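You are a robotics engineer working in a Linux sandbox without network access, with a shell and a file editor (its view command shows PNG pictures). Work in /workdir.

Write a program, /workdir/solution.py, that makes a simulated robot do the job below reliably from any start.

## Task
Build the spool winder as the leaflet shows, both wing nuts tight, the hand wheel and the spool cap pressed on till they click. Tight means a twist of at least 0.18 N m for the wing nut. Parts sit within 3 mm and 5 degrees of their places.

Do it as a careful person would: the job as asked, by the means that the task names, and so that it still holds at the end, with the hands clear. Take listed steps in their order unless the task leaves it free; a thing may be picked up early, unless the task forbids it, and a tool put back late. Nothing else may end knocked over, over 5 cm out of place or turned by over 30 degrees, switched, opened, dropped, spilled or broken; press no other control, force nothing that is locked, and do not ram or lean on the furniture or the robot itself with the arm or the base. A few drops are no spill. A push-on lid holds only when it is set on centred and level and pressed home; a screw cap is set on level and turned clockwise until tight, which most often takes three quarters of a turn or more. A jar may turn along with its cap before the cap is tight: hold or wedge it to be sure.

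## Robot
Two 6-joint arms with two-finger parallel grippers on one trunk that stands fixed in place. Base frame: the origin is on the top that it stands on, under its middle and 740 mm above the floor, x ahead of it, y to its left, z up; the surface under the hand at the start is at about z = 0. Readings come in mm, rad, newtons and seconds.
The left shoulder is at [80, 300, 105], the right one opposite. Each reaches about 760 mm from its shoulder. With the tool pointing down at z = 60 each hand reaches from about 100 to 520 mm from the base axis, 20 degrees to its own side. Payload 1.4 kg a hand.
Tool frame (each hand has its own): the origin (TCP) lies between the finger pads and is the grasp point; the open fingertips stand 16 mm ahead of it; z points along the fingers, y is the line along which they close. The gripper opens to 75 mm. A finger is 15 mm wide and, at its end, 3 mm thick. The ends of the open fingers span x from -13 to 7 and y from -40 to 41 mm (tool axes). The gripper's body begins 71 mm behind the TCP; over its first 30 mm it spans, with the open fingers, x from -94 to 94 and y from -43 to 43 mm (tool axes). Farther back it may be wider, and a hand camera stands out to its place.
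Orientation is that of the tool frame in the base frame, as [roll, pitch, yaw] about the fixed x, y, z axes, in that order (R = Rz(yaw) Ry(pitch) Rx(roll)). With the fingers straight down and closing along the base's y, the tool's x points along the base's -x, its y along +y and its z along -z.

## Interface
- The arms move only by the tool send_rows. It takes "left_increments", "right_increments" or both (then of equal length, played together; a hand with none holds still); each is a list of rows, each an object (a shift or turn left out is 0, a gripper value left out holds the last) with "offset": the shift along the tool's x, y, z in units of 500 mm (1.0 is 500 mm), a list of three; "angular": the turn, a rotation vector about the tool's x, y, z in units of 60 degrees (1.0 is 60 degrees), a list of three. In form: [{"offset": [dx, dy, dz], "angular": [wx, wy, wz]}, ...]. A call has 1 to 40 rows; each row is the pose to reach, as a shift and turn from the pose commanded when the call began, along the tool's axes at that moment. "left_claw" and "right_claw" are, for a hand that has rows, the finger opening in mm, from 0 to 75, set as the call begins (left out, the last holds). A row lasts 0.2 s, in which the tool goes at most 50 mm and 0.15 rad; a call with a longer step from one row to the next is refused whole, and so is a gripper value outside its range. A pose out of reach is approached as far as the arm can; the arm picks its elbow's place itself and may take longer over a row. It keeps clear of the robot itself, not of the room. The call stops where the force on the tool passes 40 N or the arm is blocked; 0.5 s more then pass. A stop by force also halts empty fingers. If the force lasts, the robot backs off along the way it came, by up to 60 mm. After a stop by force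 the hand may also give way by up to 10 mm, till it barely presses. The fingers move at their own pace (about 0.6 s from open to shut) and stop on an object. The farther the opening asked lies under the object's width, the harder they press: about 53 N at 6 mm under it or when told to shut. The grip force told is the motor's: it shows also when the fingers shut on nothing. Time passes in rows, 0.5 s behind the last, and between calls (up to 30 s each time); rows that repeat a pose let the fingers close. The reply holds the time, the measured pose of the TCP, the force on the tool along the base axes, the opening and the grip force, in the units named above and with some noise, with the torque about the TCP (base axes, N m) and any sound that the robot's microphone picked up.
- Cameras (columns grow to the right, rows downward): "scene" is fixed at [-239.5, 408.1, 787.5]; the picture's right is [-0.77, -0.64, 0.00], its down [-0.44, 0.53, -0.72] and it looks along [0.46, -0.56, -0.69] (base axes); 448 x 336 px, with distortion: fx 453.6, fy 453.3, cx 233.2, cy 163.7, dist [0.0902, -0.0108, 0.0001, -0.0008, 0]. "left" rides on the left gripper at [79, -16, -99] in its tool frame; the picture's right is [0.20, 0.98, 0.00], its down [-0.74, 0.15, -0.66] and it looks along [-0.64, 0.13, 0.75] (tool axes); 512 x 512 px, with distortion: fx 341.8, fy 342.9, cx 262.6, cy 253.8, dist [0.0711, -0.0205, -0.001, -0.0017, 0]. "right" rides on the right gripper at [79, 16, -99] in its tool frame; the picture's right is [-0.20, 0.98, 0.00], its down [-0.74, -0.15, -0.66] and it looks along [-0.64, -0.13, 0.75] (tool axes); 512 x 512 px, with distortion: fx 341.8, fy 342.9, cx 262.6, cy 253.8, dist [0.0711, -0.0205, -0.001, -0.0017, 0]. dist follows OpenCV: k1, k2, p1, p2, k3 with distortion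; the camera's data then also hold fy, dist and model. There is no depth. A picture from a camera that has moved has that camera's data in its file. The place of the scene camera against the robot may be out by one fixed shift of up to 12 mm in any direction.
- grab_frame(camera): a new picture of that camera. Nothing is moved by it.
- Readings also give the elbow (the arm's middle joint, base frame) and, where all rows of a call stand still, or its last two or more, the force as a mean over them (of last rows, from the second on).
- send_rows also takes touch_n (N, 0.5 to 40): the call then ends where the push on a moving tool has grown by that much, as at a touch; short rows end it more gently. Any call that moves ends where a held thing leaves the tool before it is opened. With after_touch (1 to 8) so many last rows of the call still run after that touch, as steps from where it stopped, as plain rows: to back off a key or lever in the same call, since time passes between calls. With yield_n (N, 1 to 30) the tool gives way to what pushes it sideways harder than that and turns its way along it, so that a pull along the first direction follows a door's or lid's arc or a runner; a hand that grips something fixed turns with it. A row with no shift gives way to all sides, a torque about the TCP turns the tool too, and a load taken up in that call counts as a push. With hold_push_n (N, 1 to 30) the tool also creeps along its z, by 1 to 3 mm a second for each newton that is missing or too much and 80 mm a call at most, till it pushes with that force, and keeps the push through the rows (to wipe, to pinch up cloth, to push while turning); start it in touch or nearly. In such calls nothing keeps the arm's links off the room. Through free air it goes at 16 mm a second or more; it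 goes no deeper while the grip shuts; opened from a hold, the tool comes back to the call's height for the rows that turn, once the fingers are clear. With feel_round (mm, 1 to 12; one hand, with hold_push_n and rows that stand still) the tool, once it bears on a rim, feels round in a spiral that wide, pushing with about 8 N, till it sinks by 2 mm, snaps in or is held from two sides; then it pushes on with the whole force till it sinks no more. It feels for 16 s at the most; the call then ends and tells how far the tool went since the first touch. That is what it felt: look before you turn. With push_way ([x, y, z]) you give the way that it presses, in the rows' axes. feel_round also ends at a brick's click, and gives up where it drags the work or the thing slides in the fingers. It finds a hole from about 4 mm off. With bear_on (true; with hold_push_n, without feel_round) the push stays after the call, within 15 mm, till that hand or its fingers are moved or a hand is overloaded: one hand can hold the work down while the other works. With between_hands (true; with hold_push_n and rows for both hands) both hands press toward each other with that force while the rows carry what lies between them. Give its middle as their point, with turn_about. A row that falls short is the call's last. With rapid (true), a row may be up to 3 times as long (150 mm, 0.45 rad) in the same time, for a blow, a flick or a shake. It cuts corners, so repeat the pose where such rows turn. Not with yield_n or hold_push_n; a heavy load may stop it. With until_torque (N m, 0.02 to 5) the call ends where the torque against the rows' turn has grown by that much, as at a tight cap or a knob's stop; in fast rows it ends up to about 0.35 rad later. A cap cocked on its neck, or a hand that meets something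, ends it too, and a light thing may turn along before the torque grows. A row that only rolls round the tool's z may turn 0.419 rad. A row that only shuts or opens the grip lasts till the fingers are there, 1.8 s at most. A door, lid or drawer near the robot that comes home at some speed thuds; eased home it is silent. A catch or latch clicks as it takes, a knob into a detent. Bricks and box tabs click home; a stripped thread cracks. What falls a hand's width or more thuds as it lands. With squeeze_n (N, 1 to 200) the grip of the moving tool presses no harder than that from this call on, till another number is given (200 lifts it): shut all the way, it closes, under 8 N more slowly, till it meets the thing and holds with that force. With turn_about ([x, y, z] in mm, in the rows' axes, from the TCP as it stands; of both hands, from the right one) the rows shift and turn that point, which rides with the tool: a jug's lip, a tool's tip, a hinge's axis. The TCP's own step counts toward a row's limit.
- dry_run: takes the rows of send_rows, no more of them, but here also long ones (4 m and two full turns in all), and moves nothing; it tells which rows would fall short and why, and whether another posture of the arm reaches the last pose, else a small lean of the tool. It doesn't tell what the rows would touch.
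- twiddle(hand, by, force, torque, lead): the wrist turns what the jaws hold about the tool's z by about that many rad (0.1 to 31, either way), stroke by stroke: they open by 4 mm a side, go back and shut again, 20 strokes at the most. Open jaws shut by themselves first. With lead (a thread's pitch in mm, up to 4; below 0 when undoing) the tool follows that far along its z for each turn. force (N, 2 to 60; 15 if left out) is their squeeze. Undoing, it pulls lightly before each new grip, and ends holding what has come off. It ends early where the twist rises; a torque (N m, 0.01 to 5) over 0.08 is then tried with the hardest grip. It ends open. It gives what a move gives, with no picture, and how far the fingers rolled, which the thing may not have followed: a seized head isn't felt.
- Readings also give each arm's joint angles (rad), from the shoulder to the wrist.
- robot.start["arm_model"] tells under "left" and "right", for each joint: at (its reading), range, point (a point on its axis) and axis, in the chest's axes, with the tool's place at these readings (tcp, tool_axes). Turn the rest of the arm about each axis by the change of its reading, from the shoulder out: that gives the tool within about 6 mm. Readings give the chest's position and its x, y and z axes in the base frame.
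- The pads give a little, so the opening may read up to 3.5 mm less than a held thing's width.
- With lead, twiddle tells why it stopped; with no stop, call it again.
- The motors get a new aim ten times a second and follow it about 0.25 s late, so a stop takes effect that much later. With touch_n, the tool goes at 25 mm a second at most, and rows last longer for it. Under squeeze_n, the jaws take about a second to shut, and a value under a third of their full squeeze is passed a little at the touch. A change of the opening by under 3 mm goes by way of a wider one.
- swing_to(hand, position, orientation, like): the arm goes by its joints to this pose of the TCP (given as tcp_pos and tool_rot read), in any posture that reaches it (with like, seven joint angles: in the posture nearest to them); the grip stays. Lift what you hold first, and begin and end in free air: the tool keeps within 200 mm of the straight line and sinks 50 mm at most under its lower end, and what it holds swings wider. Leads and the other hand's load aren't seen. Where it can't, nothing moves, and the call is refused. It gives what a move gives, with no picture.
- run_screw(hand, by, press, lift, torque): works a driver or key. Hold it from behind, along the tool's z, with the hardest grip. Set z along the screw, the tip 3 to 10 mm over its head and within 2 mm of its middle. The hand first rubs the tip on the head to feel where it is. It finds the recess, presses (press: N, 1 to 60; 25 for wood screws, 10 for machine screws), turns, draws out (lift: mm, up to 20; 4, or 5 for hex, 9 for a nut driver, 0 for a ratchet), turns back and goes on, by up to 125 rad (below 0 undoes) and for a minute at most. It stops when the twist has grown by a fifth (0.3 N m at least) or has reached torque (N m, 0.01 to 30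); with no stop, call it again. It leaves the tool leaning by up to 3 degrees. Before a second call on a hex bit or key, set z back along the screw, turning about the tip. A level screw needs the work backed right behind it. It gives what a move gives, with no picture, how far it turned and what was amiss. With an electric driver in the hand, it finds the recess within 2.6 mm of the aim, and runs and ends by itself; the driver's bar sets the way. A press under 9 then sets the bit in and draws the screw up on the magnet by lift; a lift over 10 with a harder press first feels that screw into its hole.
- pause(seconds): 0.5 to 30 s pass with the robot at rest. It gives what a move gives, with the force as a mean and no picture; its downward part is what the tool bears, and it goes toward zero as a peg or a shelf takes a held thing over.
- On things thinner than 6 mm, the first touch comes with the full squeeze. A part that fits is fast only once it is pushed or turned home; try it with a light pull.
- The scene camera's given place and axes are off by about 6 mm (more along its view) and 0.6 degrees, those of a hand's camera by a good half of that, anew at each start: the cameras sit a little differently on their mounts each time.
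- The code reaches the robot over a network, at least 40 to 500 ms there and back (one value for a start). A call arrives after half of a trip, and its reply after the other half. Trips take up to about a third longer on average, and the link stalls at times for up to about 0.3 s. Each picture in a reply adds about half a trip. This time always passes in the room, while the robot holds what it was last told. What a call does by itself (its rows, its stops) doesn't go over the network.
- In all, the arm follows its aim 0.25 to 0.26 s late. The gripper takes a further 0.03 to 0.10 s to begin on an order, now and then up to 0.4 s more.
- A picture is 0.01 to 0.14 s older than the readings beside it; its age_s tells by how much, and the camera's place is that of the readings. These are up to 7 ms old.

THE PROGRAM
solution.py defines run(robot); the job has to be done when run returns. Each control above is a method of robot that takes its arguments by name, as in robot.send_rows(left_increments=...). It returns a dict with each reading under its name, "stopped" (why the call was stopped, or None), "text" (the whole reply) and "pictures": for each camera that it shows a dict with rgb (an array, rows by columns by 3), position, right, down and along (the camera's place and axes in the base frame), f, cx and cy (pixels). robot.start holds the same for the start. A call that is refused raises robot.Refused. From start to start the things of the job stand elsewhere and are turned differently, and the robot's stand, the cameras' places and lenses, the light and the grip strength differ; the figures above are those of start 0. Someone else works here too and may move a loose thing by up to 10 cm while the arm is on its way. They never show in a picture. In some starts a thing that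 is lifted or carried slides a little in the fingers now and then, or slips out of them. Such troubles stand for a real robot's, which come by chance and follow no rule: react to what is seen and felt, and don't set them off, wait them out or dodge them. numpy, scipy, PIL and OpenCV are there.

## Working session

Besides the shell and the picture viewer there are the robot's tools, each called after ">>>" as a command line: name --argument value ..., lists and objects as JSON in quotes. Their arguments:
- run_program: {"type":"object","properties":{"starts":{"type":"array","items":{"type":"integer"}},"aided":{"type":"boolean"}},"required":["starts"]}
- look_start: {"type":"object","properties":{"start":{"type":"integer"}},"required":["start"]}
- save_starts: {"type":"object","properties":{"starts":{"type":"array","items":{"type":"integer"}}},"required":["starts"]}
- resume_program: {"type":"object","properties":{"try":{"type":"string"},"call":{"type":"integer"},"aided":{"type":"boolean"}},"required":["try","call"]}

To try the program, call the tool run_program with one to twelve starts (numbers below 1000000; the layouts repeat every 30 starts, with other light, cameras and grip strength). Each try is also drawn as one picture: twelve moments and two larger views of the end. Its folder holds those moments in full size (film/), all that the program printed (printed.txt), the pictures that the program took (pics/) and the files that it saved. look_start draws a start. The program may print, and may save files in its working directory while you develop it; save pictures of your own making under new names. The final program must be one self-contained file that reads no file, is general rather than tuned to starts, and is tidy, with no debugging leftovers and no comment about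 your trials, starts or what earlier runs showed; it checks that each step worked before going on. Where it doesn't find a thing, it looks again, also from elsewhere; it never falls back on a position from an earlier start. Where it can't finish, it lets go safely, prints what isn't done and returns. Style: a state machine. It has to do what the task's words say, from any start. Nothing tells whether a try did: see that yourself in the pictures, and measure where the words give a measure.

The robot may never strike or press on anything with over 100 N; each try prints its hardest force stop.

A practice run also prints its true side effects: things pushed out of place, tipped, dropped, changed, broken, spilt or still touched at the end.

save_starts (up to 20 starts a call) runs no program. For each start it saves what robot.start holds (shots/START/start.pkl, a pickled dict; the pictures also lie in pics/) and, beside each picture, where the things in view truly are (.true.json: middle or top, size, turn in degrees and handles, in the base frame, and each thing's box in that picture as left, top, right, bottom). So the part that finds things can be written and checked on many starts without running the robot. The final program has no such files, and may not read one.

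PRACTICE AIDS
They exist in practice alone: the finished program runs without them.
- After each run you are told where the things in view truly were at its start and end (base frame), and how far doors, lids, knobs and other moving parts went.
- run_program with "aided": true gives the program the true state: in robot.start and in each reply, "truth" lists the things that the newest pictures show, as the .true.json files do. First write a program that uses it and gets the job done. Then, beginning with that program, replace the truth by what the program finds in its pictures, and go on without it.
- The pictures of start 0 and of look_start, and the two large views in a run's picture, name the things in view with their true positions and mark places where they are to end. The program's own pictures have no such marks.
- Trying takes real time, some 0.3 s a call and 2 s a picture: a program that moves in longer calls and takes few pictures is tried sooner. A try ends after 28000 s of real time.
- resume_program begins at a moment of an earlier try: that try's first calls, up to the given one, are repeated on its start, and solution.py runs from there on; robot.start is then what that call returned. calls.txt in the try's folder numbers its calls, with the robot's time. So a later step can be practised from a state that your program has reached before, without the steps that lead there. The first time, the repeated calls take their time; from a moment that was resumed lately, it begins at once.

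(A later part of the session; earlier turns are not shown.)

```bash
cd /workdir && cat src/e_arm.py src/f_room.py src/g_plan.py
```

```text
# ---------------------------------------------------------------- moving an arm

STIFFNESS = np.array([80, 80, 80, 10, 10, 10]) * 1e3
FRICTION_LAG = np.array([5, 12, 10, 7, 8, 8]) * 1e-3
SHAKE = np.array([14, 24, -22, 22, 22, 22]) * 1e-3
WRIST = np.array([0, 0, 0, 1, 1, 1])


class Setback(Exception):
    """A step did not go as planned."""


class Halt(Setback):
    """The robot ended a motion early."""


def grip(yaw, tilt=0.0):
    """Tool axes with a level line between the fingers, leaning forward by the tilt."""
    return rz(yaw) @ ry(-tilt) @ DOWN


def around(hand, radius, bearing, z, tilt=0.0, yaw=0.0):
    """Tool pose about the foot of an arm; angles in degrees, positive towards the other arm."""
    bearing, yaw = -SIDE[hand] * bearing * DEG, -SIDE[hand] * yaw * DEG
    return pose(grip(bearing + yaw, tilt * DEG), ROOT[hand] + rz(bearing) @ (radius, 0, z))


class Arm:
    """One arm. Its joints stick, so it leads them when it moves and shakes them out when it stops."""

    def __init__(self, robot, hand):
        self.robot, self.hand, self.model = robot, hand, ArmModel(hand)
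        self.take(robot.start)
        self.aim, self.adrift = self.q, True

    def take(self, reply):
        self.reply, self.q = reply, read_joints(reply, self.hand)

    @property
    def tool(self):
        return self.model.tool(self.q)

    @property
    def opening(self):
        return self.reply[self.hand + "_gripper_width"]

    @property
    def twist(self):
        """Torque in N m with which the tool is held back from turning clockwise."""
        return self.reply[self.hand + "_torque"][2]

    def margin(self, tool):
        q = self.model.joints(tool)
        return -1.0 if q is None else min((q - JOINT_LOW).min(), (JOINT_HIGH - q).min())

    def joints(self, tool):
        if self.margin(tool) < 0.02:
            raise Setback("a pose is out of reach")
        return self.model.joints(tool)

    def swing(self, q):
        """Goes to joint angles outright, which also settles any doubt about the present aim."""
        target = forward(self.hand, q)
        try:
            self.take(self.robot.swing_to(
                hand=self.hand, position=target[:3, 3].tolist(), like=np.insert(q, 2, 0).tolist(),
                orientation=Rotation.from_matrix(target[:3, :3]).as_euler("xyz").tolist()))
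            self.aim, self.adrift = q, False
        except self.robot.Refused:
            self.play([q, q])

    def play(self, waypoints, opening=None, **options):
        """Runs through joint angles, one row each unless a step is too long for that."""
        poses, last = [forward(self.hand, self.aim)], self.aim
        pace = 3 if options.get("rapid") else 1
        for q in np.clip(waypoints, JOINT_LOW + 0.01, JOINT_HIGH - 0.01):
            speeds = np.array([jacobian(self.hand, at) @ (q - last) for at in np.linspace(last, q, 3)])
            count = int(max(norm(speeds[:, :3]).max() / 44, norm(speeds[:, 3:]).max() / 0.135) / pace) + 1
            poses += [forward(self.hand, at) for at in np.linspace(last, q, count + 1)[1:]]
            last = q
        self.aim = last
        for first in range(1, len(poses), 40):
            steps = [inverse(poses[first - 1]) @ target for target in poses[first:first + 40]]
            order = {self.hand + "_increments": [
                {"offset": (step[:3, 3] / 500).tolist(), "angular": (rotvec(step) / (60 * DEG)).tolist()}
                for step in steps]}
            if opening is not None and first == 1:
                order[self.hand + "_claw"] = float(np.clip(opening, 0, FULLY_OPEN))
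            self.take(self.robot.send_rows(**order, **options))
            if self.reply["stopped"] or "short" in self.reply["text"] or "out of reach" in self.reply["text"]:
                self.aim, self.adrift = self.q, True
                raise Halt(self.reply["stopped"] or "the arm fell short")

    def follow(self, tools):
        """Joint angles through tool poses after the first, each led by the lag that friction will take back."""
        path = np.array([self.joints(tool) for tool in tools])
        return list(path[1:] + FRICTION_LAG * np.clip(np.diff(path, axis=0) * (len(path) - 1) / 0.006, -1, 1))

    def line(self, target, step=20.0, start=None):
        start = self.tool if start is None else start
        way, turn = target[:3, 3] - start[:3, 3], rotvec(target[:3, :3] @ start[:3, :3].T)
        count = int(max(norm(way) / step, norm(turn) / 0.12)) + 1
        return self.follow([pose(rot(turn * t) @ start[:3, :3], start[:3, 3] + way * t)
                            for t in np.linspace(0, 1, count + 1)])

    def shake(self, q, which=1, rows=10):
        """A dying shake, after which the joints rest at their aim and not beside it."""
        return [q + which * SHAKE * size * (-1) ** i for i, size in enumerate(np.linspace(1, 0.2, rows))] + [q]

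    def go(self, target, step=20.0):
        self.play(self.line(target, step) + self.shake(self.joints(target), 0.85, 8))

    def bearing_down(self, q, force):
        """The aim with which the arm, held up at these joint angles, presses straight down."""
        return q - force * jacobian(self.hand, q + self.model.errors[:6])[2] / STIFFNESS

    def look(self):
        picture = self.robot.grab_frame(camera=self.hand)["pictures"][self.hand]
        return View(picture, self.hand, self.q, self.opening).locate(self.model)


# ---------------------------------------------------------------- keeping clear of things

TRAVEL_LEVEL = 100.0
ROBOT_PARTS = [Body(Kind("mast", "", (disc(55, 0, 38), disc(39, 0, 85), disc(28, 0, 700, x=-10))), np.eye(4)),
               *(Body(Kind("arm foot", "", (disc(38, 0, 75), Solid(42, 108, 0, 0, 5))), shift(*root))
                 for root in ROOT.values())]


@lru_cache(maxsize=None)
def hand_points(opening):
    """Points on the skin of the fingers, and of the palm and camera, in the tool frame."""
    fingers = [(x, side * (opening / 2 + y), z)
               for z, thick in ((16, 3), (8, 4.5), (0, 6), (-8, 7.5), (-16, 9), (-28, 15), (-45, 22), (-62, 30))
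               for x in np.linspace(6.5, max(0.92 * z - 21, -62), 7 if z < 8 else 3)
               for y in (0, thick) for side in (1, -1)]
    palm = [(x, y, z) for y in np.linspace(-44, 44, 7)
            for x, z in [(x, -71) for x in range(-94, 30, 15)] + [(50, -95), (72, -105), (90, -87), (106, -105),
                                                                  (-94, -101), (-80, -166), (-80, -240)]]
    return np.array(fingers), np.array(palm, float)


def own_clearance(arm, tool, opening):
    """Room between the hand and its own upper arm, both as it is and as the robot reckons it."""
    points = np.vstack([hand_points(round(opening))[0], (86, -20 * SIDE[arm.hand], -120)])
    needed = np.r_[np.full(len(points) - 1, 47), 60]
    q, least = arm.model.joints(tool), np.inf
    for angles in (q, q + arm.model.errors[:6]):
        frames = links(arm.hand, angles)
        local = apply(inverse(frames[1]) @ frames[-1] @ FLANGE_TO_TOOL, points)
        least = min(least, (norm(local - np.clip(local[:, 2:], 0, 264) * UP) - needed).min())
    return least


class Room:
    """What is known to stand on the bench: modelled bodies, and a height map of everything else."""

    def __init__(self, views, bodies):
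        self.bodies, grid = bodies, ground_grid(BENCH_AREA)
        evidence = mosaic(views, "bench", 0.0, BENCH_AREA)
        known = np.min([solid.outside(apply(inverse(body.frame), grid))
                        for body in bodies + ROBOT_PARTS for solid in body.kind.solids], 0) < 14
        bare = cv2.medianBlur(np.uint8((evidence > 0.05) | known), 7)
        self.open_bench = cv2.erode(bare, np.ones((15, 15), np.uint8)) > 0
        covered = cv2.medianBlur(np.uint8((evidence < -0.6) & ~known), 7) > 0
        heights = np.zeros(covered.shape, np.float32)
        heights[covered] = self.carve(grid[covered], views)
        # Where the bench is hidden up to its far edge, a leaflet leans over it.
        behind = np.cumprod(bare[::-1] == 0, 0)[::-1] * np.maximum.accumulate(covered, 0)
        heights = np.where(behind, np.minimum(2 * CELL * np.cumsum(behind * covered, 0), 270), heights)
        self.heights = cv2.dilate(np.float32(heights), np.ones((1, 7), np.uint8))

    @staticmethod
    def carve(cells, views):
        """How high each cell may be built up, since no picture shows the bench through it."""
        heights = np.full(len(cells), 8.0)
        for level in range(8, 72, 8):
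            solid = np.flatnonzero(heights == level)
            for view in views:
                pixels = view.project(cells[solid] + level * UP)
                seen = np.flatnonzero(view.sees(pixels))
                solid = np.delete(solid, seen[likeness("bench", sample(smoothed(view), pixels[seen]) * view.gain) > 0.9])
            heights[solid] += 8
        return heights

    def clearance(self, points, ignore=()):
        """Least distance of points from anything but the bare bench."""
        height = sample(self.heights, (points[:, 1::-1] - BENCH_AREA[0, ::-1]) / CELL, cv2.INTER_NEAREST)
        least = np.where(height > 0, 0.5 * (points[:, 2] - height), 50).min()
        for body in self.bodies + ROBOT_PARTS:
            if body not in ignore and norm(points[:, :2] - body.place[:2]).min() < body.kind.radius + 75:
                least = min(least, body.distance(points).min())
        return least

    def hand_clearance(self, tools, opening, ignore=()):
        """Room left round the hand at some tool poses; the palm is given a wider berth than the fingers."""
        return min(self.clearance(np.vstack([apply(tool, points) for tool in tools]), ignore) - berth
                   for points, berth in zip(hand_points(round(opening)), (0, 5)))

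    def others(self, *bodies):
        return [body for body in self.bodies if body not in bodies]

    def free_spots(self, part, turns):
        """Frames on the bare bench at which a part could be put down."""
        footprint = np.vstack([solid.outline()[0][::3] for solid in part.kind.solids]) + UP
        for x, y, turn in product(range(150, 460, 50), range(-550, 310, 50), turns):
            points = apply(upright(x, y, 0, turn), footprint)
            cells = ((points[:, :2] - BENCH_AREA[0]) / CELL).astype(int)
            if self.open_bench[tuple(cells.T)].all() and self.clearance(points, (part,)) > 18:
                yield upright(x, y, 0, turn)

    def aloft(self, arm, tool, points, opening):
        """A pose from which the arm can travel, as straight above the given one as it can reach."""
        out = (tool[:3, 3] - ROOT[arm.hand]) * (1, 1, 0)
        ways = sorted(product((0, 15, 30, 60, 100, 150), (0, 5, 10, 15, 22, 30, 40, -20), (0, 40, 80)),
                      key=lambda way: way[0] + 0.7 * abs(way[1]) + way[2])
        for pull, lean, ahead in ways:
            axes = rot(lean * DEG * np.cross(unit(out), UP)) @ tool[:3, :3]
            raised = pose(axes, tool[:3, 3] + pull * np.sign(300 - norm(out)) * unit(out) + (ahead, 0, 0))
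            raised[2, 3] = max(TRAVEL_LEVEL - (points @ axes[2]).min(), tool[2, 3])
            if (arm.margin(raised) > 0.08 and own_clearance(arm, raised, opening) > 12
                    and self.clearance(apply(raised, points)) > 6):
                return raised
        raise Setback("there is no room to raise the hand")

    def route(self, arm, target, opening, load=np.zeros((0, 3))):
        """Joint angles that lead up, across and down to the target; `load` are points of a held part."""
        points = np.vstack([*hand_points(round(opening)), load])
        start, end = (self.aloft(arm, tool, points, opening) for tool in (arm.tool, target))
        for radii in ((0, 900), (220, 400), (250, 330), (190, 190)):
            corners = [arm.joints(start)]
            for tool in (start, end) * (radii[0] > 0):
                out = (tool[:3, 3] - ROOT[arm.hand]) * (1, 1, 0)
                drawn_in = shift(*(np.clip(norm(out), *radii) - norm(out)) * unit(out)) @ tool
                corners.append(arm.joints(drawn_in if arm.margin(drawn_in) > 0.05 else tool))
            corners.append(arm.joints(end))
            passed = [arm.model.tool(q) for a, b in zip(corners, corners[1:])
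                      for q in np.linspace(a, b, int(8 * np.abs(b - a).max()) + 1)]
            if (self.clearance(np.vstack([apply(tool, points) for tool in passed])) > 3
                    and min(own_clearance(arm, tool, opening) for tool in passed) > 5):
                return arm.line(start, 30) + corners[1:] + arm.line(target, 35, end)
        raise Setback("there is no clear way across the bench")
# ---------------------------------------------------------------- the leaflet, and how to hold each part

ANY_TURN = tuple(np.arange(-180, 180, 15) * DEG)
TILTS = tuple(np.array([10, 0, 18, 26, -12, 33, 40, -24, 46, -36]) * DEG)


@dataclass(frozen=True)
class Hold:
    """Where the fingers take a part: its width there, and the height down to which they reach."""
    width: float
    low: float
    turns: tuple = ANY_TURN

    def tool(self, turn, tilt):
        """The tool in the frame of the part; a leaning finger grips near its lower corner."""
        x = 3 * np.clip(tilt / (20 * DEG), -1, 1)
        return pose(grip(turn, tilt), (self.low + (5.5 - abs(x)) * np.sin(abs(tilt))) * UP) @ shift(-x, 0, -16)

    @property
    def wide(self):
        return min(self.width + 18, FULLY_OPEN)

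    @property
    def loose(self):
        return self.width + 9


HOLDS = {AXLE: Hold(8, 15), CRANK: Hold(14, 12.5), SMALL_IDLER: Hold(31, 2), LARGE_IDLER: Hold(43, 2),
         SPINDLE: Hold(14, 19), PILLAR: Hold(16, 3), BRIDGE: Hold(26, 1.8, (0, np.pi)),
         NUT: Hold(14, 2, (0, np.pi)), COLLAR: Hold(36, 1.8), WHEEL: Hold(56, 7),
         SPOOL: Hold(58, 16), CAP: Hold(26, 3), POST: Hold(16, 22), ROLLER: Hold(22, 1.8)}


@dataclass(frozen=True)
class Step:
    """One part and its seat on the base. Its underside first meets something at the level `mouth`."""
    kind: Kind
    x: float
    y: float
    z: float
    mouth: float
    turns: tuple = ANY_TURN
    clicks: bool = False

    def frame(self, turn, level=None):
        return upright(self.x, self.y, self.z if level is None else level, turn)

    def way(self, turn):
        """Frames on the base through which the part gets to its seat."""
        if self.kind is NUT:
            return [self.frame(turn, self.mouth + HOVER)] + [self.frame(turn - by, self.mouth - 2) for by in STROKE]
        return [self.frame(turn, level) for level in np.linspace(self.mouth + HOVER, self.z, 3)]


AXLE_TOP, STUD_TOP, BRIDGE_TOP, SHAFT_TOP = 38.0, 44.8, 37.4, 72.8
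HOVER = 15.0
STROKE = np.linspace(0, np.pi, 9)
WING_SPAN = 42.0
LEAFLET = (*(Step(AXLE, x, ROW, 4, PLATE) for x in AXLE_X),
           *(Step(kind, x, ROW, PLATE, AXLE_TOP) for kind, x in zip((CRANK, SMALL_IDLER, LARGE_IDLER, SPINDLE), AXLE_X)),
           *(Step(PILLAR, x, ROW, PLATE, STUD_TOP) for x in STUD_X),
           Step(BRIDGE, 0, ROW, 29.5, SHAFT_TOP, turns=(0,)),
           *(Step(NUT, x, ROW, BRIDGE_TOP, STUD_TOP) for x in STUD_X),
           Step(COLLAR, AXLE_X[3], ROW, BRIDGE_TOP, SHAFT_TOP),
           Step(WHEEL, AXLE_X[0], ROW, 39, 50, turns=(), clicks=True),
           Step(SPOOL, AXLE_X[3], ROW, 45, SHAFT_TOP),
           Step(CAP, AXLE_X[3], ROW, SHAFT_TOP, 80.7, clicks=True),
           Step(POST, 0, POST_Y, 4.2, PLATE),
           Step(ROLLER, 0, POST_Y, 51.2, 68.2))


@dataclass
class Move:
    """A way to take a part somewhere: `grasp` is the tool in the part's frame, `way` the frames it passes."""
    cost: float = np.inf
    arm: Arm = None
    part: Body = None
    grasp: np.ndarray = None
    way: list = None


def cheapest(moves):
    return min(moves, key=lambda move: move.cost, default=Move())


def lowered_to(frame):
    return [shift(z=height) @ frame for height in (30, 15, 0)]


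class Planner:
    """Chooses arm, grasp and turn for a part; `failed` are tool poses that did not work before."""

    def __init__(self, room, arms, part, failed=()):
        self.room, self.arms, self.part, self.failed = room, arms, part, failed
        self.hold, self.known = HOLDS[part.kind], {}

    def awkwardness(self, arm, way, grasp, opening):
        """Cost of the postures along a way; infinite if one is out of reach or touches something."""
        tools = [frame @ grasp for frame in way]
        key = arm.hand, opening, (tools[-1].round(3) + 0.0).tobytes()
            self.known[key] = np.inf
            margin = min(arm.margin(tool) for tool in (*tools[::2], tools[-1]))
            if margin > 0.08:
                own = min(own_clearance(arm, tool, opening) for tool in tools)
                clearance = self.room.hand_clearance(tools, opening, (self.part,)) if own > 0 else 0
                if clearance > 0.5:
                    self.known[key] = (np.mean([arm.model.joints(tool)[5] for tool in (tools[0], tools[-1])]) ** 2 / 2
                                       + 4 * (ramp(margin, 0.35, 0.08) + ramp(clearance, 6, 0.5)) + 8 * ramp(own, 15, 0)
                                       + 6 * sum(np.allclose(tools[-1][:3, :3], bad[:3, :3], atol=0.3)
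                                                 and norm(tools[-1][:3, 3] - bad[:3, 3]) < 15 for bad in self.failed))

    def carrying(self, arm, grasp, ways):
        """The best of some ways for a part that is held with this grasp."""
        return cheapest(Move(self.awkwardness(arm, way, grasp, self.hold.loose), arm, self.part, grasp, way)
                        for way in ways)

    def direct(self, start, ways):
        best = Move()
        for tilt, arm, turn in product(TILTS, self.arms, self.hold.turns):
            grasp, cost = self.hold.tool(turn, tilt), ((tilt - TILTS[0]) / (14 * DEG)) ** 2
            if cost < best.cost:
                cost += 0.5 * self.awkwardness(arm, lowered_to(start), grasp, self.hold.wide)
            if cost < best.cost:
                move = self.carrying(arm, grasp, ways)
                best = cheapest([best, replace(move, cost=move.cost + cost)])
        return best

    def by_way_of_bench(self, ways):
        """The first of two moves, for a part that cannot get to its seat in one."""
        part, goal, options = self.part, ways[0][-1][:3, 3], []
        turns = ANY_TURN[::3] if part.kind in (BRIDGE, NUT) else (0,)
        spots = sorted(self.room.free_spots(part, turns),
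                       key=lambda spot: np.hypot(norm(spot[:3, 3] - goal), norm(spot[:3, 3] - part.place)))
        for spot in spots:
            ends = [spot] if len(turns) > 1 else [spot @ pose(rz(turn)) for turn in ANY_TURN]
            first = self.direct(part.frame, [lowered_to(end) for end in ends])
            second = self.direct(first.way[-1], ways) if first.arm else first
            if second.arm:
                options.append(replace(first, cost=first.cost + 2 * second.cost))
                if len(options) == 6:
                    break
        return cheapest(options)

    def winding(self, seat):
        """The best half turn in which to wind a nut down to its seat, again and again."""
        best = Move()
        for tilt, arm, turn in product(sorted(TILTS, key=abs), self.arms, ANY_TURN):
            grasp, cost = self.hold.tool(0, tilt), (tilt / (10 * DEG)) ** 2 + (arm is not self.arms[0])
            if cost < best.cost:
                way = [seat @ pose(rz(turn - by)) for by in STROKE]
                best = cheapest([best, Move(cost + self.awkwardness(arm, way, grasp, WING_SPAN), arm, self.part, grasp, way)])
        return best
```

```bash
cd /workdir && cat src/h_job.py dev/harness.py dev/lib.py dev/x1.py; cat tmp/g1.py tmp/i1.py tmp/j3.py
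```

```text
# ---------------------------------------------------------------- the job

# Radius, bearing, height, tilt and yaw of the poses from which each arm looks over the bench.
SURVEY = [(390, -45, 175, 15, 0), (390, -15, 175, 15, 0), (390, 15, 175, 15, 0), (390, 45, 175, 15, 0),
          (290, 60, 155, 0, 20), (280, 35, 160, -12, 85), (290, 20, 155, 0, 10), (280, 0, 160, -12, -85),
          (290, -20, 155, 0, -10), (290, -60, 155, 0, 0), (165, -70, 155, 0, 0), (165, -25, 155, 0, 0),
          (165, 25, 155, 0, 0), (165, 70, 155, 0, 0), (230, 30, 240, 22, 0)]
PARKED = (220, -45, 150)
GAP = 3.5


class Builder:
    def __init__(self, robot):
        self.arms = [Arm(robot, hand) for hand in SIDE]
        self.todo = list(LEAFLET)
        self.arm = None

    @property
    def step(self):
        return self.todo[0]

    def survey(self):
        views = []
        for arm in self.arms:
            for spot in SURVEY:
                arm.swing(backward(arm.hand, around(arm.hand, *spot)))
                views.append(arm.look())
            arm.swing(backward(arm.hand, around(arm.hand, *PARKED)))
        models, miss = calibrate(views)
        for arm in self.arms:
            arm.model = models[arm.hand]
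        bodies = take_stock(views, [BASE, HOLDER] + [step.kind for step in LEAFLET if step.kind is not AXLE])
        bodies += axles_in(next(body for body in bodies if body.kind is HOLDER), views)
        self.room = Room(views, bodies)
        return self.begin

    def begin(self):
        self.base = next(body for body in self.room.bodies if body.kind.name == BASE.name)
        self.holder = next(body for body in self.room.bodies if body.kind is HOLDER)
        return self.choose

    def choose(self):
        step = self.step
        seats = [self.base.frame @ upright(step.x, step.y, step.z, turn) for turn in step.turns]
        moves = [(*best_move(self.room, self.arms, part, seats, step.mouth - step.z + 15), part)
                 for part in self.room.bodies if part.kind is step.kind]
        cost, arm, self.grasp, seat, self.part = min(moves, key=lambda move: move[0])
        if arm is None:
            raise Setback("no way")
        if self.arm not in (None, arm):
            self.arm.play(self.room.route(self.arm, around(self.arm.hand, *PARKED)))
        self.arm, self.turn = arm, yaw_of(inverse(self.base.frame) @ seat)
        trace('==', step.kind.name, arm.hand, self.part.place, 'cost', round(cost, 1), 'tilt', round(np.degrees(np.arcsin(-self.grasp[2, 0]))), 'turn', round(self.turn / DEG))  # DEV
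        return self.approach

    def approach(self):
        arm, part, hold = self.arm, self.part, HOLDS[self.part.kind]
        above = shift(z=max(40, part.kind.height - hold.low + 10)) @ part.frame @ self.grasp
        arm.play(self.room.route(arm, above) + arm.shake(arm.joints(above), rows=4), hold.wide)
        view = arm.look()
        sought = self.holder if part.kind is AXLE else part
        if sought.kind in (NUT, WHEEL):
            sought.frame, _ = settle(sought, [view])
        frame, share = fit(view, sought, (3, 3, 0, 0, 0, 0.05 * (sought.kind.period > 2)), self.room.others(sought), search=shifts_within(4, 0.5))
        trace('seen', frame[:3, 3] - sought.place, round(share, 2)); keep(view, 'approach', Body(sought.kind, frame))  # DEV
        if share < 0.4:
            arm.go(shift(z=50) @ arm.tool, opening=FULLY_OPEN)
            view = arm.look()
            hits = detect(sought.kind, [view], sought.place[:2] + np.array([[-150], [150]]))
            trace('redetect', [(round(s, 2), f[:2, 3]) for s, f in hits]); keep(view, 'search')  # DEV
            if not hits or hits[0][0] < 0.45:
                raise Setback("lost")
            frame = hits[0][1]
        change = frame @ inverse(sought.frame)
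        for body in self.room.bodies:
            if body is sought or (sought is self.holder and body.kind is AXLE):
                body.frame = change @ body.frame
        return self.pick if share >= 0.4 else self.choose

    def pick(self):
        arm, part = self.arm, self.part
        arm.go(part.frame @ self.grasp, 12)
        trace('at grasp', arm.tool[:3, 3] - (part.frame @ self.grasp)[:3, 3])  # DEV
        arm.play([arm.aim] * 4, 0)
        trace('closed', arm.opening, arm.reply[arm.hand + '_gripper_force'], arm.tool[:3, 3] - (part.frame @ self.grasp)[:3, 3])  # DEV
        keep(arm.look(), 'closed', part)  # DEV
        if abs(arm.opening - HOLDS[part.kind].width) > 5:
            raise Setback("missed")
        held = inverse(arm.tool) @ part.frame
        held[1, 3] = 0
        self.grasp = inverse(held)
        self.room.bodies.remove(part)
        return self.carry

    def over_seat(self, level):
        return self.base.frame @ upright(self.step.x, self.step.y, level, self.turn) @ self.grasp

    def carry(self):
        arm = self.arm
        load = apply(inverse(self.grasp), np.vstack([s.outline()[0][::4] + s.bottom * UP for s in self.part.kind.solids]))
        arm.play(arm.line(shift(z=15) @ arm.tool, 5))
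        above = self.over_seat(self.step.mouth + 14)
        arm.play(self.room.route(arm, above, load) + arm.shake(arm.joints(above), rows=6))
        return self.align

    def measure(self, tag):
        view, part = self.arm.look(), self.part
        part.frame = view.tool @ inverse(self.grasp)
        old, oldb = part.frame, self.base.frame  # DEV
        level = np.array([np.cross(view.tool[:3, 1], UP), view.tool[:3, 1], UP]).T
        share = 0
        if tag == 'high': part.frame, share = fit(view, part, (1, 0.4, 0.4, 0.003, 0.006, 0.05 * (part.kind in (BRIDGE, WHEEL))), axes=rz(yaw_of(level)))
        self.grasp = inverse(part.frame) @ view.tool
        self.base.frame, found = fit(view, self.base, (2, 2, 0.4, 0.001, 0.001, 0.004), [part] + self.room.others(self.base, part), search=shifts_within(3, 0.5))
        D = inverse(view.tool) @ part.frame @ inverse(old) @ view.tool  # DEV
        trace(tag, 'in hand', D[:3, 3], rotvec(D) / DEG, round(share, 2), 'base', self.base.place - oldb[:3, 3], round(self.base.place[2], 2), round(found, 2), 'off', apply(inverse(self.base.frame), part.place) - (self.step.x, self.step.y, self.step.z)); keep(view, tag, part, self.base)  # DEV

    def landing(self):
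        """Where the part would meet the level of the mouth if only the shoulder sank, less where it should."""
        arm, step = self.arm, self.step
        bottom = (arm.tool @ inverse(self.grasp))[:3, 3]
        rates = jacobian(arm.hand, arm.q + arm.model.errors[:6])
        rates = rates[:3] + np.cross(rates[3:].T, bottom - arm.tool[:3, 3]).T
        miss = bottom - apply(self.base.frame, (step.x, step.y, step.mouth - 0.5))
        return miss - rates[:, 1] * miss[2] / rates[2, 1], miss[2] - 0.5, rates

    def align(self):
        arm, step = self.arm, self.step
        self.measure('high')
        _, _, rates = self.landing()
        arm.go(shift(*rates[:, 1] * GAP / rates[2, 1]) @ self.over_seat(step.mouth), 6)
        for attempt in range(6):
            self.measure('hover')
            miss, gap, rates = self.landing()
            trace('   miss', miss, 'gap', round(gap, 2))  # DEV
            if norm(miss) < 0.5 + 0.08 * attempt:
                break
            q = np.where(WRIST, arm.q, arm.aim)
            q[3:5] -= np.linalg.solve(rates[:2, 3:5], miss[:2])
            arm.play(arm.shake(q, WRIST * (1, 1, 1, 1, 1, 0)))
        return self.insert

    def height(self):
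        return apply(inverse(self.base.frame), (self.arm.tool @ inverse(self.grasp))[:3, 3])[2]

    def insert(self):
        arm, step = self.arm, self.step
        miss, gap, rates = self.landing()
        sunk = arm.aim.copy()
        sunk[1] = arm.q[1] + FRICTION_LAG[1] - (gap + 4) / rates[2, 1]
        arm.play(np.linspace(arm.aim, sunk, 8)[2:])
        trace('landed', round(self.height() - step.mouth, 2), arm.reply[arm.hand + '_force'])  # DEV
        for attempt in range(3):
            goal = self.over_seat(step.z - 1)
            path = arm.line(goal, 2)
            arm.play([q + 0.4 * SHAKE * (-1) ** i for i, q in enumerate(path)] + arm.shake(arm.bearing_down(arm.joints(goal), 3), rows=6))
            trace('sunk', round(self.height() - step.z, 2), arm.reply[arm.hand + '_force'])  # DEV
            if self.height() < step.z + 1.5:
                break
        self.measure('seated')
        return self.release

    def release(self):
        arm, step = self.arm, self.step
        arm.play(arm.shake(arm.q, rows=4))
        arm.play([arm.aim] * 2, HOLDS[step.kind].loose)
        arm.play(arm.line(shift(z=35) @ arm.tool, 8))
        self.base.kind = joined(self.base.kind, step.kind, upright(step.x, step.y, step.z, self.turn))
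        self.base.frame = upright(*self.base.place[:2], 0, yaw_of(self.base.frame))
        keep(arm.look(), 'after', Body(step.kind, self.base.frame @ upright(step.x, step.y, step.z, self.turn)))  # DEV
        self.todo.pop(0)
        return self.choose if self.todo else None


def run(robot):
    builder = Builder(robot)
    state = builder.survey
    while state:
        state = state()
"""dev wrapper: logs, checkpoints, resume, cached surveys"""
import sys,os,pickle,traceback,time,copy,io,glob
sys.path.insert(0,'/workdir/dev')
import lib
from lib import *
cv2.setNumThreads(1)
KINDS={k.name:k for k in vars(lib).values() if isinstance(k,Kind)}
def fixkind(k): return KINDS[k.name] if k.name!='base' or len(k.solids)==len(BASE.solids) else k
class Proxy:
    def __init__(s,r): s.r=r;s.n=0;s.start=r.start;s.Refused=r.Refused;s.t=0
    def __getattr__(s,k):
        f=getattr(s.r,k)
        def g(**kw):
            if time.time()>s.end: raise SystemExit('wall limit')
            s.n+=1;o=f(**kw);s.t=o.get('t',s.t)
            extra=[l for l in o['text'].split('\n') if l and not l.startswith(('t:','left','right','chest'))] if k not in('grab_frame','dry_run') else []
            if extra or o['stopped']: lib.trace('  !!',k,o['stopped'],extra)
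            return o
        return g
def dump(b):
    d=dict(b.__dict__);d['todo']=len(b.todo);d['arm']=b.arm and b.arm.hand;d['arms']=[{k:v for k,v in a.__dict__.items() if k not in('robot','reply')} for a in b.arms]
    return {k:(('state',v.__name__) if hasattr(v,'__self__') else v) for k,v in d.items()}
def restore(b,d):
    d=dict(d)
    for a,s in zip(b.arms,d.pop('arms')): a.__dict__.update(s)
    b.__dict__.update({k:(getattr(b,v[1]) if isinstance(v,tuple) and v and isinstance(v[0],str) and v[0]=='state' else v) for k,v in d.items()});b.todo=list(LEAFLET[len(LEAFLET)-d['todo']:]);b.arm=next((a for a in b.arms if a.hand==d['arm']),None)
    for x in b.room.bodies+[v for v in d.values() if isinstance(v,Body)]: x.kind=fixkind(x.kind)
def start_no(): return int(os.getcwd().split('start')[-1].split('_')[0])
def main(robot,cached=False,until=0,hook=None,limit=40):
    out=open('out.txt','w',buffering=1);R=Proxy(robot);os.makedirs('k',exist_ok=True);cnt=[0];T0=time.time();R.end=T0+60*limit
    lib.trace=lambda *a:print('%4d %5.0f'%(R.n,R.t),*a,file=out)
    def keep(view,tag,*bodies):
        v=copy.copy(view);v.rgb=cv2.imencode('.png',view.rgb)[1];v.clear=cv2.imencode('.png',view.clear)[1]
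        pickle.dump((v,tag,len(LEAFLET)-len(b.todo),[Body(x.kind,x.frame) for x in bodies],R.n),open('k/%03d.pkl'%cnt[0],'wb'));cnt[0]+=1
    lib.keep=keep
    b=lib.Builder(R);state=b.survey;st=start_no()
    if robot.start['t']>1:
        c=[(abs(float(f.split('_t')[-1][:-4])-robot.start['t']),-os.path.getmtime(f),f) for f in glob.glob(f'/workdir/runs/*_start{st}/cp_*.pkl')+glob.glob(f'/workdir/runs/*_start{st}_*/cp_*.pkl')]
        f=min(c)[2];name,R.n,d=pickle.load(open(f,'rb'));restore(b,d);state=getattr(b,name);lib.trace('resumed',f,min(c)[0])
    elif cached:
        M=pickle.load(open('/workdir/tmp/models.pkl','rb'))[st];b.room=pickle.load(open(f'/workdir/tmp/R{st}.pkl','rb'))
        for x in b.room.bodies: x.kind=fixkind(x.kind)
        for a in b.arms: a.model=M[a.hand];a.swing(backward(a.hand,around(a.hand,*PARKED)))
        state=b.begin
    try:
        while state and len(b.todo)>until-(until==0):
            if state.__name__ in('choose','align','insert','tighten','wind','recover'): pickle.dump((state.__name__,R.n,dump(b)),open('cp_%02d_%s_c%d_t%.1f.pkl'%(len(LEAFLET)-len(b.todo),state.__name__,R.n,R.t),'wb'))
            if hook: state=hook(b,state)
            if state: state=b.advance(state) if hasattr(b,'advance') else state()
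    except SystemExit as e: lib.trace('ABORT',e)
    except Exception: lib.trace('CRASH',traceback.format_exc())
    lib.trace('END todo',len(b.todo),'cpu %.0f wall %.0f'%(time.process_time(),time.time()-T0));print('left',len(b.todo))
import os,glob,pickle,time,sys
os.environ.setdefault('OPENBLAS_NUM_THREADS','1')
for _f in sorted(glob.glob('/workdir/src/*.py')): exec(compile(open(_f).read(),_f,'exec'))
np.set_printoptions(precision=2,suppress=True,linewidth=190)
def pics(d): return [l for l in pickle.load(open(f'/workdir/runs/{d}/log.pkl','rb')) if l['kind']=='pic']
def toview(l): return View(l['pic'],l['hand'],read_joints(l['r'],l['hand']),l['r'][l['hand']+'_gripper_width'])
def tile(ims,n):
    ims=list(ims);ims+= [np.zeros_like(ims[0])]*(-len(ims)%n)
    return np.vstack([np.hstack(ims[i:i+n]) for i in range(0,len(ims),n)])
def save(im,n='a'): cv2.imwrite(f'/workdir/tmp/{n}.png',im[...,::-1] if im.ndim==3 else im)
def truth(L):
    th={}
    for l in L:
        for t in l.get('truth') or []: th[(t['name'],tuple(t.get('centre',t.get('top'))))]=t
    return list(th.values())
def crop(v,centre,r,n=256,pts=(),text=None,flip=False):
    c=v.project(np.array(centre,float)) if len(centre)==3 else np.array(centre,float);k=n/2/r
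    im=cv2.warpAffine(np.clip(v.colours()*230,0,255).astype('u1'),np.array([[1/k,0,c[0]-r],[0,1/k,c[1]-r]]),(n,n),flags=cv2.INTER_CUBIC|cv2.WARP_INVERSE_MAP)
    for P,col in zip(pts,[(0,255,0),(255,0,255),(0,255,255),(255,0,0)]):
        for u in (P-c+r)*k:
            if np.abs(u).max()<3000: cv2.circle(im,tuple(np.round(u*8).astype(int)),6,col,-1,cv2.LINE_AA,3)
    if flip: im=np.ascontiguousarray(im[::-1,::-1])
    if text: cv2.putText(im,text,(2,12),0,.42,(0,0,0),3,cv2.LINE_AA);cv2.putText(im,text,(2,12),0,.42,(255,255,255),1,cv2.LINE_AA)
    return im
def load(st): return pickle.load(open(f'/workdir/tmp/S{st}.pkl','rb'))
TN={'winder base':BASE,'axle holder':HOLDER,'steel axle':AXLE,'crank gear':CRANK,'small idler gear':SMALL_IDLER,'large idler gear':LARGE_IDLER,'spindle gear':SPINDLE,'winder pillar':PILLAR,'winder bridge':BRIDGE,'wing nut':NUT,'spool collar':COLLAR,'hand wheel':WHEEL,'empty sample spool':SPOOL,'spool cap':CAP,'guide post':POST,'guide roller':ROLLER}
def tbodies(T,A=np.eye(4)): return [Body(TN[t['name']],A@upright(*t['centre'][:2],t['foot_top_z'][0],t['yaw']*DEG)) for t in T if t['name'] in TN]
def overlay(v,b,n=256,others=(),text=None,r=None,more=()):
    pts=[]
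    for bb in (b,*more):
        P,_=bb.edges(v.eye);pts.append(v.project(P[visible(v,P,bb,[o for o in others if o is not bb])]))
    c=apply(b.frame,b.kind.height/2*UP)
    return crop(v,c,r or max(b.kind.radius,b.kind.height/2.4)*1.35*342/norm(v.eye-c),n,pts,text)
def kept(run):
    o=[]
    for f in sorted(glob.glob(f'/workdir/runs/{run}/k/*.pkl')):
        v,tag,step,B,n=pickle.load(open(f,'rb'));v.rgb=cv2.imdecode(v.rgb,-1);v.clear=cv2.imdecode(v.clear,-1)
        for b in B: b.kind=next((k for k in TN.values() if k.name==b.kind.name and k is not BASE),b.kind)
        o.append((v,tag,step,B,n))
    return o
def trace(*a): pass
def keep(*a): pass
from lib import *
import lib
def tr(*a): lib.trace(*a)
def truth_of(b,name):
    r=b.arm.robot.grab_frame(camera=b.arm.hand);return [t for t in r['truth'] if t['name']in name]
def brief(T): return [(t['name'][:8],t['centre'],t['yaw'],t['tilt'],t['foot_top_z']) for t in T]
def state(b,tag):
    a=b.arm;r=a.reply;P=inverse(b.base.frame)@a.tool@inverse(b.grasp)
    tr(tag,'off',P[:3,3]-(b.step.x,b.step.y,b.step.z),'yaw %.1f'%(yaw_of(P)/DEG),'defl',((a.aim-a.q)*1e3).round(),'F',r[a.hand+'_force'],'T',r[a.hand+'_torque'],'w',a.opening)
def wind(b):
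    a,s=b.arm,b.step
    def at(turn,z): return b.base.frame@upright(s.x,s.y,z,turn)@b.grasp
    def stroke(total,careful):
        t0=b.turn;done=0;z=b.height();f=20 if careful else 2.5
        if careful: a.play([a.bearing_down(a.q,g) for g in np.linspace(0,f,6)]);state(b,'  press');z=b.height()
        while done<total-1e-6:
            d=min(total-done,(180 if not careful else 4 if a.reply[a.hand+'_torque'][2]>.13 else 12)*DEG)
            path=a.follow([at(t0-u,z-.25*u) for u in np.linspace(done,done+d,int(d/.125)+2)])
            a.play([a.bearing_down(q,f) for q in path]);done+=d;state(b,'  turn %.0f'%(done/DEG))
            if abs(a.aim[5]-a.q[5])>0.025:
                T=truth_of(b,('wing nut','winder base'));tr(brief(T));hi[0]+=1
                if abs(a.aim[5]-a.q[5])>0.09 or hi[0]>7: a.play([a.bearing_down(a.q,g) for g in np.linspace(f,0,6)]);return True
        if careful: a.play([a.bearing_down(a.q,g) for g in np.linspace(f,0,6)])
    z2=99;hi=[0]
    for n in range(12):
        tot=np.pi
        while a.margin(at(b.turn-tot,b.height()))<.06: tot-=.1
        tight=stroke(tot,z2<s.z+1.2);z=b.height()
        a.play(a.shake(a.q,.5,rows=3));a.play([a.aim],42)
        if tight: break
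        yaw=yaw_of(inverse(b.base.frame)@a.tool@inverse(b.grasp))
        b.grasp=HOLDS[NUT].tool(0 if b.grasp[0,0]<0 else np.pi,0);b.turn=yaw+np.pi
        while a.margin(at(b.turn,z))<.06: b.turn-=.05
        a.play(a.follow([at(u,z+3) for u in np.linspace(yaw,b.turn,26)])+a.shake(a.joints(at(b.turn,z+.5)),1,6))
        v=a.look();b.base.frame,sh=fit(v,b.base,(2,2,.4,.001,.001,.02),[],search=shifts_within(3,.5));N=Body(NUT,b.base.frame@upright(s.x,s.y,z,yaw))
        N.frame,s2=fit(v,N,(0,0,2,0,0,0),[b.base],search=np.arange(-3,3,.25)[:,None]*UP);lib.keep(v,'regrip',N,b.base)
        z2=apply(inverse(b.base.frame),N.place)[2];tr('  seen z',round(z2-s.z,2),round(s2,2),'base',b.base.place,round(yaw_of(b.base.frame)/DEG,2),round(sh,2))
        if sh<.5: raise SystemExit('base lost')
        a.play([a.aim]*3,0);state(b,'  regrip')
        if abs(a.opening-12.5)>2: raise SystemExit('bad grip')
    b.todo.pop(1)
    return b.release
def hook(b,st):
    n=st.__name__;s=b.step
    if n=='choose' and s.kind is NUT:
        st();a=b.arm
        ok=[t for t in ANY_TURN if a.margin(b.base.frame@upright(s.x,s.y,45,t)@b.grasp)>.15]
        b.turn=min(ok,key=lambda t:abs(SIDE[a.hand]*a.joints(b.base.frame@upright(s.x,s.y,45,t)@b.grasp)[5]-1.57))
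        return b.approach
    if n=='choose' and s.kind is WHEEL:
        a=b.arm;T=truth_of(b,('crank gear','winder base'));tr(brief(T));T={t['name']:t['yaw'] for t in T}
        if len(T)<2: T={t['name']:t['yaw'] for t in a.robot.grab_frame(camera='scene')['truth'] if 'yaw' in t}
        y=(T['crank gear']-T['winder base'])*DEG;b.todo[0]=replace(s,turns=tuple(np.array(s.turns)+y));return st
    if n=='insert' and s.kind is NUT:
        a=b.arm;miss,gap,rates=b.landing();sunk=a.aim.copy();sunk[1]=a.q[1]+FRICTION_LAG[1]-(gap+4)/rates[2,1]
        a.play(np.linspace(a.aim,sunk,8)[2:]);state(b,'landed');a.play(a.shake(a.bearing_down(a.q,3),.7));state(b,'pressed');b.measure('seated');tr(brief(truth_of(b,('wing nut',))))
        return wind(b)
    if n=='release' and s.kind is not NUT and b.height()>s.z+(7 if s.push>10 else 2): raise SystemExit('not in')
    if n=='release' and s.push>10:
        a=b.arm;q=a.joints(b.over_seat(s.z))
        for f in (6,10,14,18,22,26,30,34):
            a.play(a.shake(a.bearing_down(q,f),.5,rows=4));state(b,'push %d'%f)
            if 'click' in a.reply['text']: break
        b.measure('pushed');tr(brief(truth_of(b,(s.kind.name,))));a.play([a.bearing_down(a.q,g) for g in np.linspace(f,0,6)])
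    return st
import sys; sys.path.insert(0,'dev')
from lib import *
for st in map(int,sys.argv[1:]):
    L=pics(f'009_start{st}');V0,M0,T=load(st);V=[v for v in map(toview,L) if any(v.rgb is not None and (v.rgb==w.rgb).all() for w in V0)]
    M,miss=calibrate(V);print(st,len(V),round(miss,3),[M[h].errors[12:15] for h in M]);pickle.dump((V,M,T),open(f'tmp/S{st}.pkl','wb'))
import sys; sys.path.insert(0,'dev')
from lib import *
class FA(Arm):
    def __init__(s,h,m): s.hand=h;s.model=m;s.q=m.joints(around(h,250,-50,150))
ims=[]
for st in map(int,sys.argv[2:]):
    V,M,T=load(st);t=time.process_time()
    if sys.argv[1]=='new':
        B=take_stock(V,[BASE,HOLDER]+[s.kind for s in LEAFLET if s.kind is not AXLE],ROBOT_PARTS);B+=axles_in(next(b for b in B if b.kind is HOLDER),V)
    else: B=[Body(next(k for k in TN.values() if k.name==b.kind.name),b.frame) for b in pickle.load(open(f'tmp/R{st}.pkl','rb')).bodies]
    room=Room(V,B);t2=time.process_time();arms=[FA(h,M[h]) for h in M];base=next(b for b in B if b.kind is BASE);o=''
    pickle.dump(room,open(f'tmp/R{st}.pkl','wb'))
    im=cv2.applyColorMap((np.sqrt(room.heights/270)*255).astype('u1'),cv2.COLORMAP_TURBO)[...,::-1].copy();im[room.open_bench]=(70,60,40)
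    for b in B+ROBOT_PARTS: cv2.polylines(im,[((apply(b.frame,b.kind.solids[0].outline()[0])[:,:2]-BENCH_AREA[0])/CELL)[:,::-1].astype('i4')],True,(255,255,255))
    ims.append(im[::-1,::-1])
    def say(m): return f'{m.arm.hand[0]}{np.degrees(np.arcsin(-m.grasp[2,0])):.0f}/{m.cost:.1f}'
    def trav(m):
        a=m.arm
        try: T=shift(z=30)@m.part.frame@m.grasp;room.route(a,T,40);a.q=a.joints(T);room.route(a,m.way[0]@m.grasp,30);a.q=a.joints(m.way[0]@m.grasp);return ''
        except Setback as e: return f'[{e}]'
    for s in LEAFLET:
        ways=[[base.frame@f for f in s.way(w)] for w in s.turns or (0,1.57,3.14,4.71)];P=[Planner(room,arms,b) for b in B if b.kind is s.kind];o+=f' {s.kind.name.split()[-1][:3]}:'
        if not P: o+='MISSING';continue
        m=cheapest(p.direct(p.part.frame,ways) for p in P)
        if not m.arm:
            m=cheapest(p.by_way_of_bench(ways) for p in P)
            if m.arm: o+='F'+say(m)+trav(m)+f'{m.way[-1][:2,3]}>';m.part.frame=m.way[-1];m=Planner(room,arms,m.part).direct(m.part.frame,ways)
        if m.arm: o+=say(m)+trav(m)
        else: o+=f'NONE{P[0].part.place[:2].round()}'
        p=m.part or P[0].part;B.remove(p)
        if s.kind is NUT: w=Planner(room,sorted(arms,key=lambda a:a is not m.arm),p).winding(base.frame@s.frame(0));o+='W'+(say(w) if w.arm else 'NONE')
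        base.kind=joined(base.kind,s.kind,s.frame(0))
    print(st,'%.0f %.0f'%(t2-t,time.process_time()-t2),o,flush=True)
save(tile(ims,3),'a'+sys.argv[2])
import sys;sys.path.insert(0,'/workdir/dev')
from lib import *
def gauge(B,T):
    a=[];b=[]
    for x in B:
        c=[np.array(t['centre'][:2]) for t in T if t['name'] in TN and TN[t['name']].name==x.kind.name and x.kind.name!='axle']
        if c:
            c=min(c,key=lambda c:norm(c-x.place[:2]))
            if norm(c-x.place[:2])<45: a.append(x.place[:2]);b.append(c)
    a=np.array(a)@(1,1j);b=np.array(b)@(1,1j);k=np.vdot(a-a.mean(),b-b.mean());k/=abs(k);t=b.mean()-k*a.mean()
    return upright(t.real,t.imag,0,np.angle(k)),np.abs(k*a+t-b).max()
if __name__=='__main__':
  for st in range(12):
    V,M,T=load(st);A,e=gauge(pickle.load(open(f'tmp/R{st}.pkl','rb')).bodies,T)
    print(st,'%.1f'%e,'yaw %.1f'%(yaw_of(A)/DEG),[apply(A@M[h].foot,ROOT[h])-ROOT[h] for h in SIDE],(M['right'].errors[:6]*1e3).round(),(M['right'].errors[15:17]*1e3).round())
```

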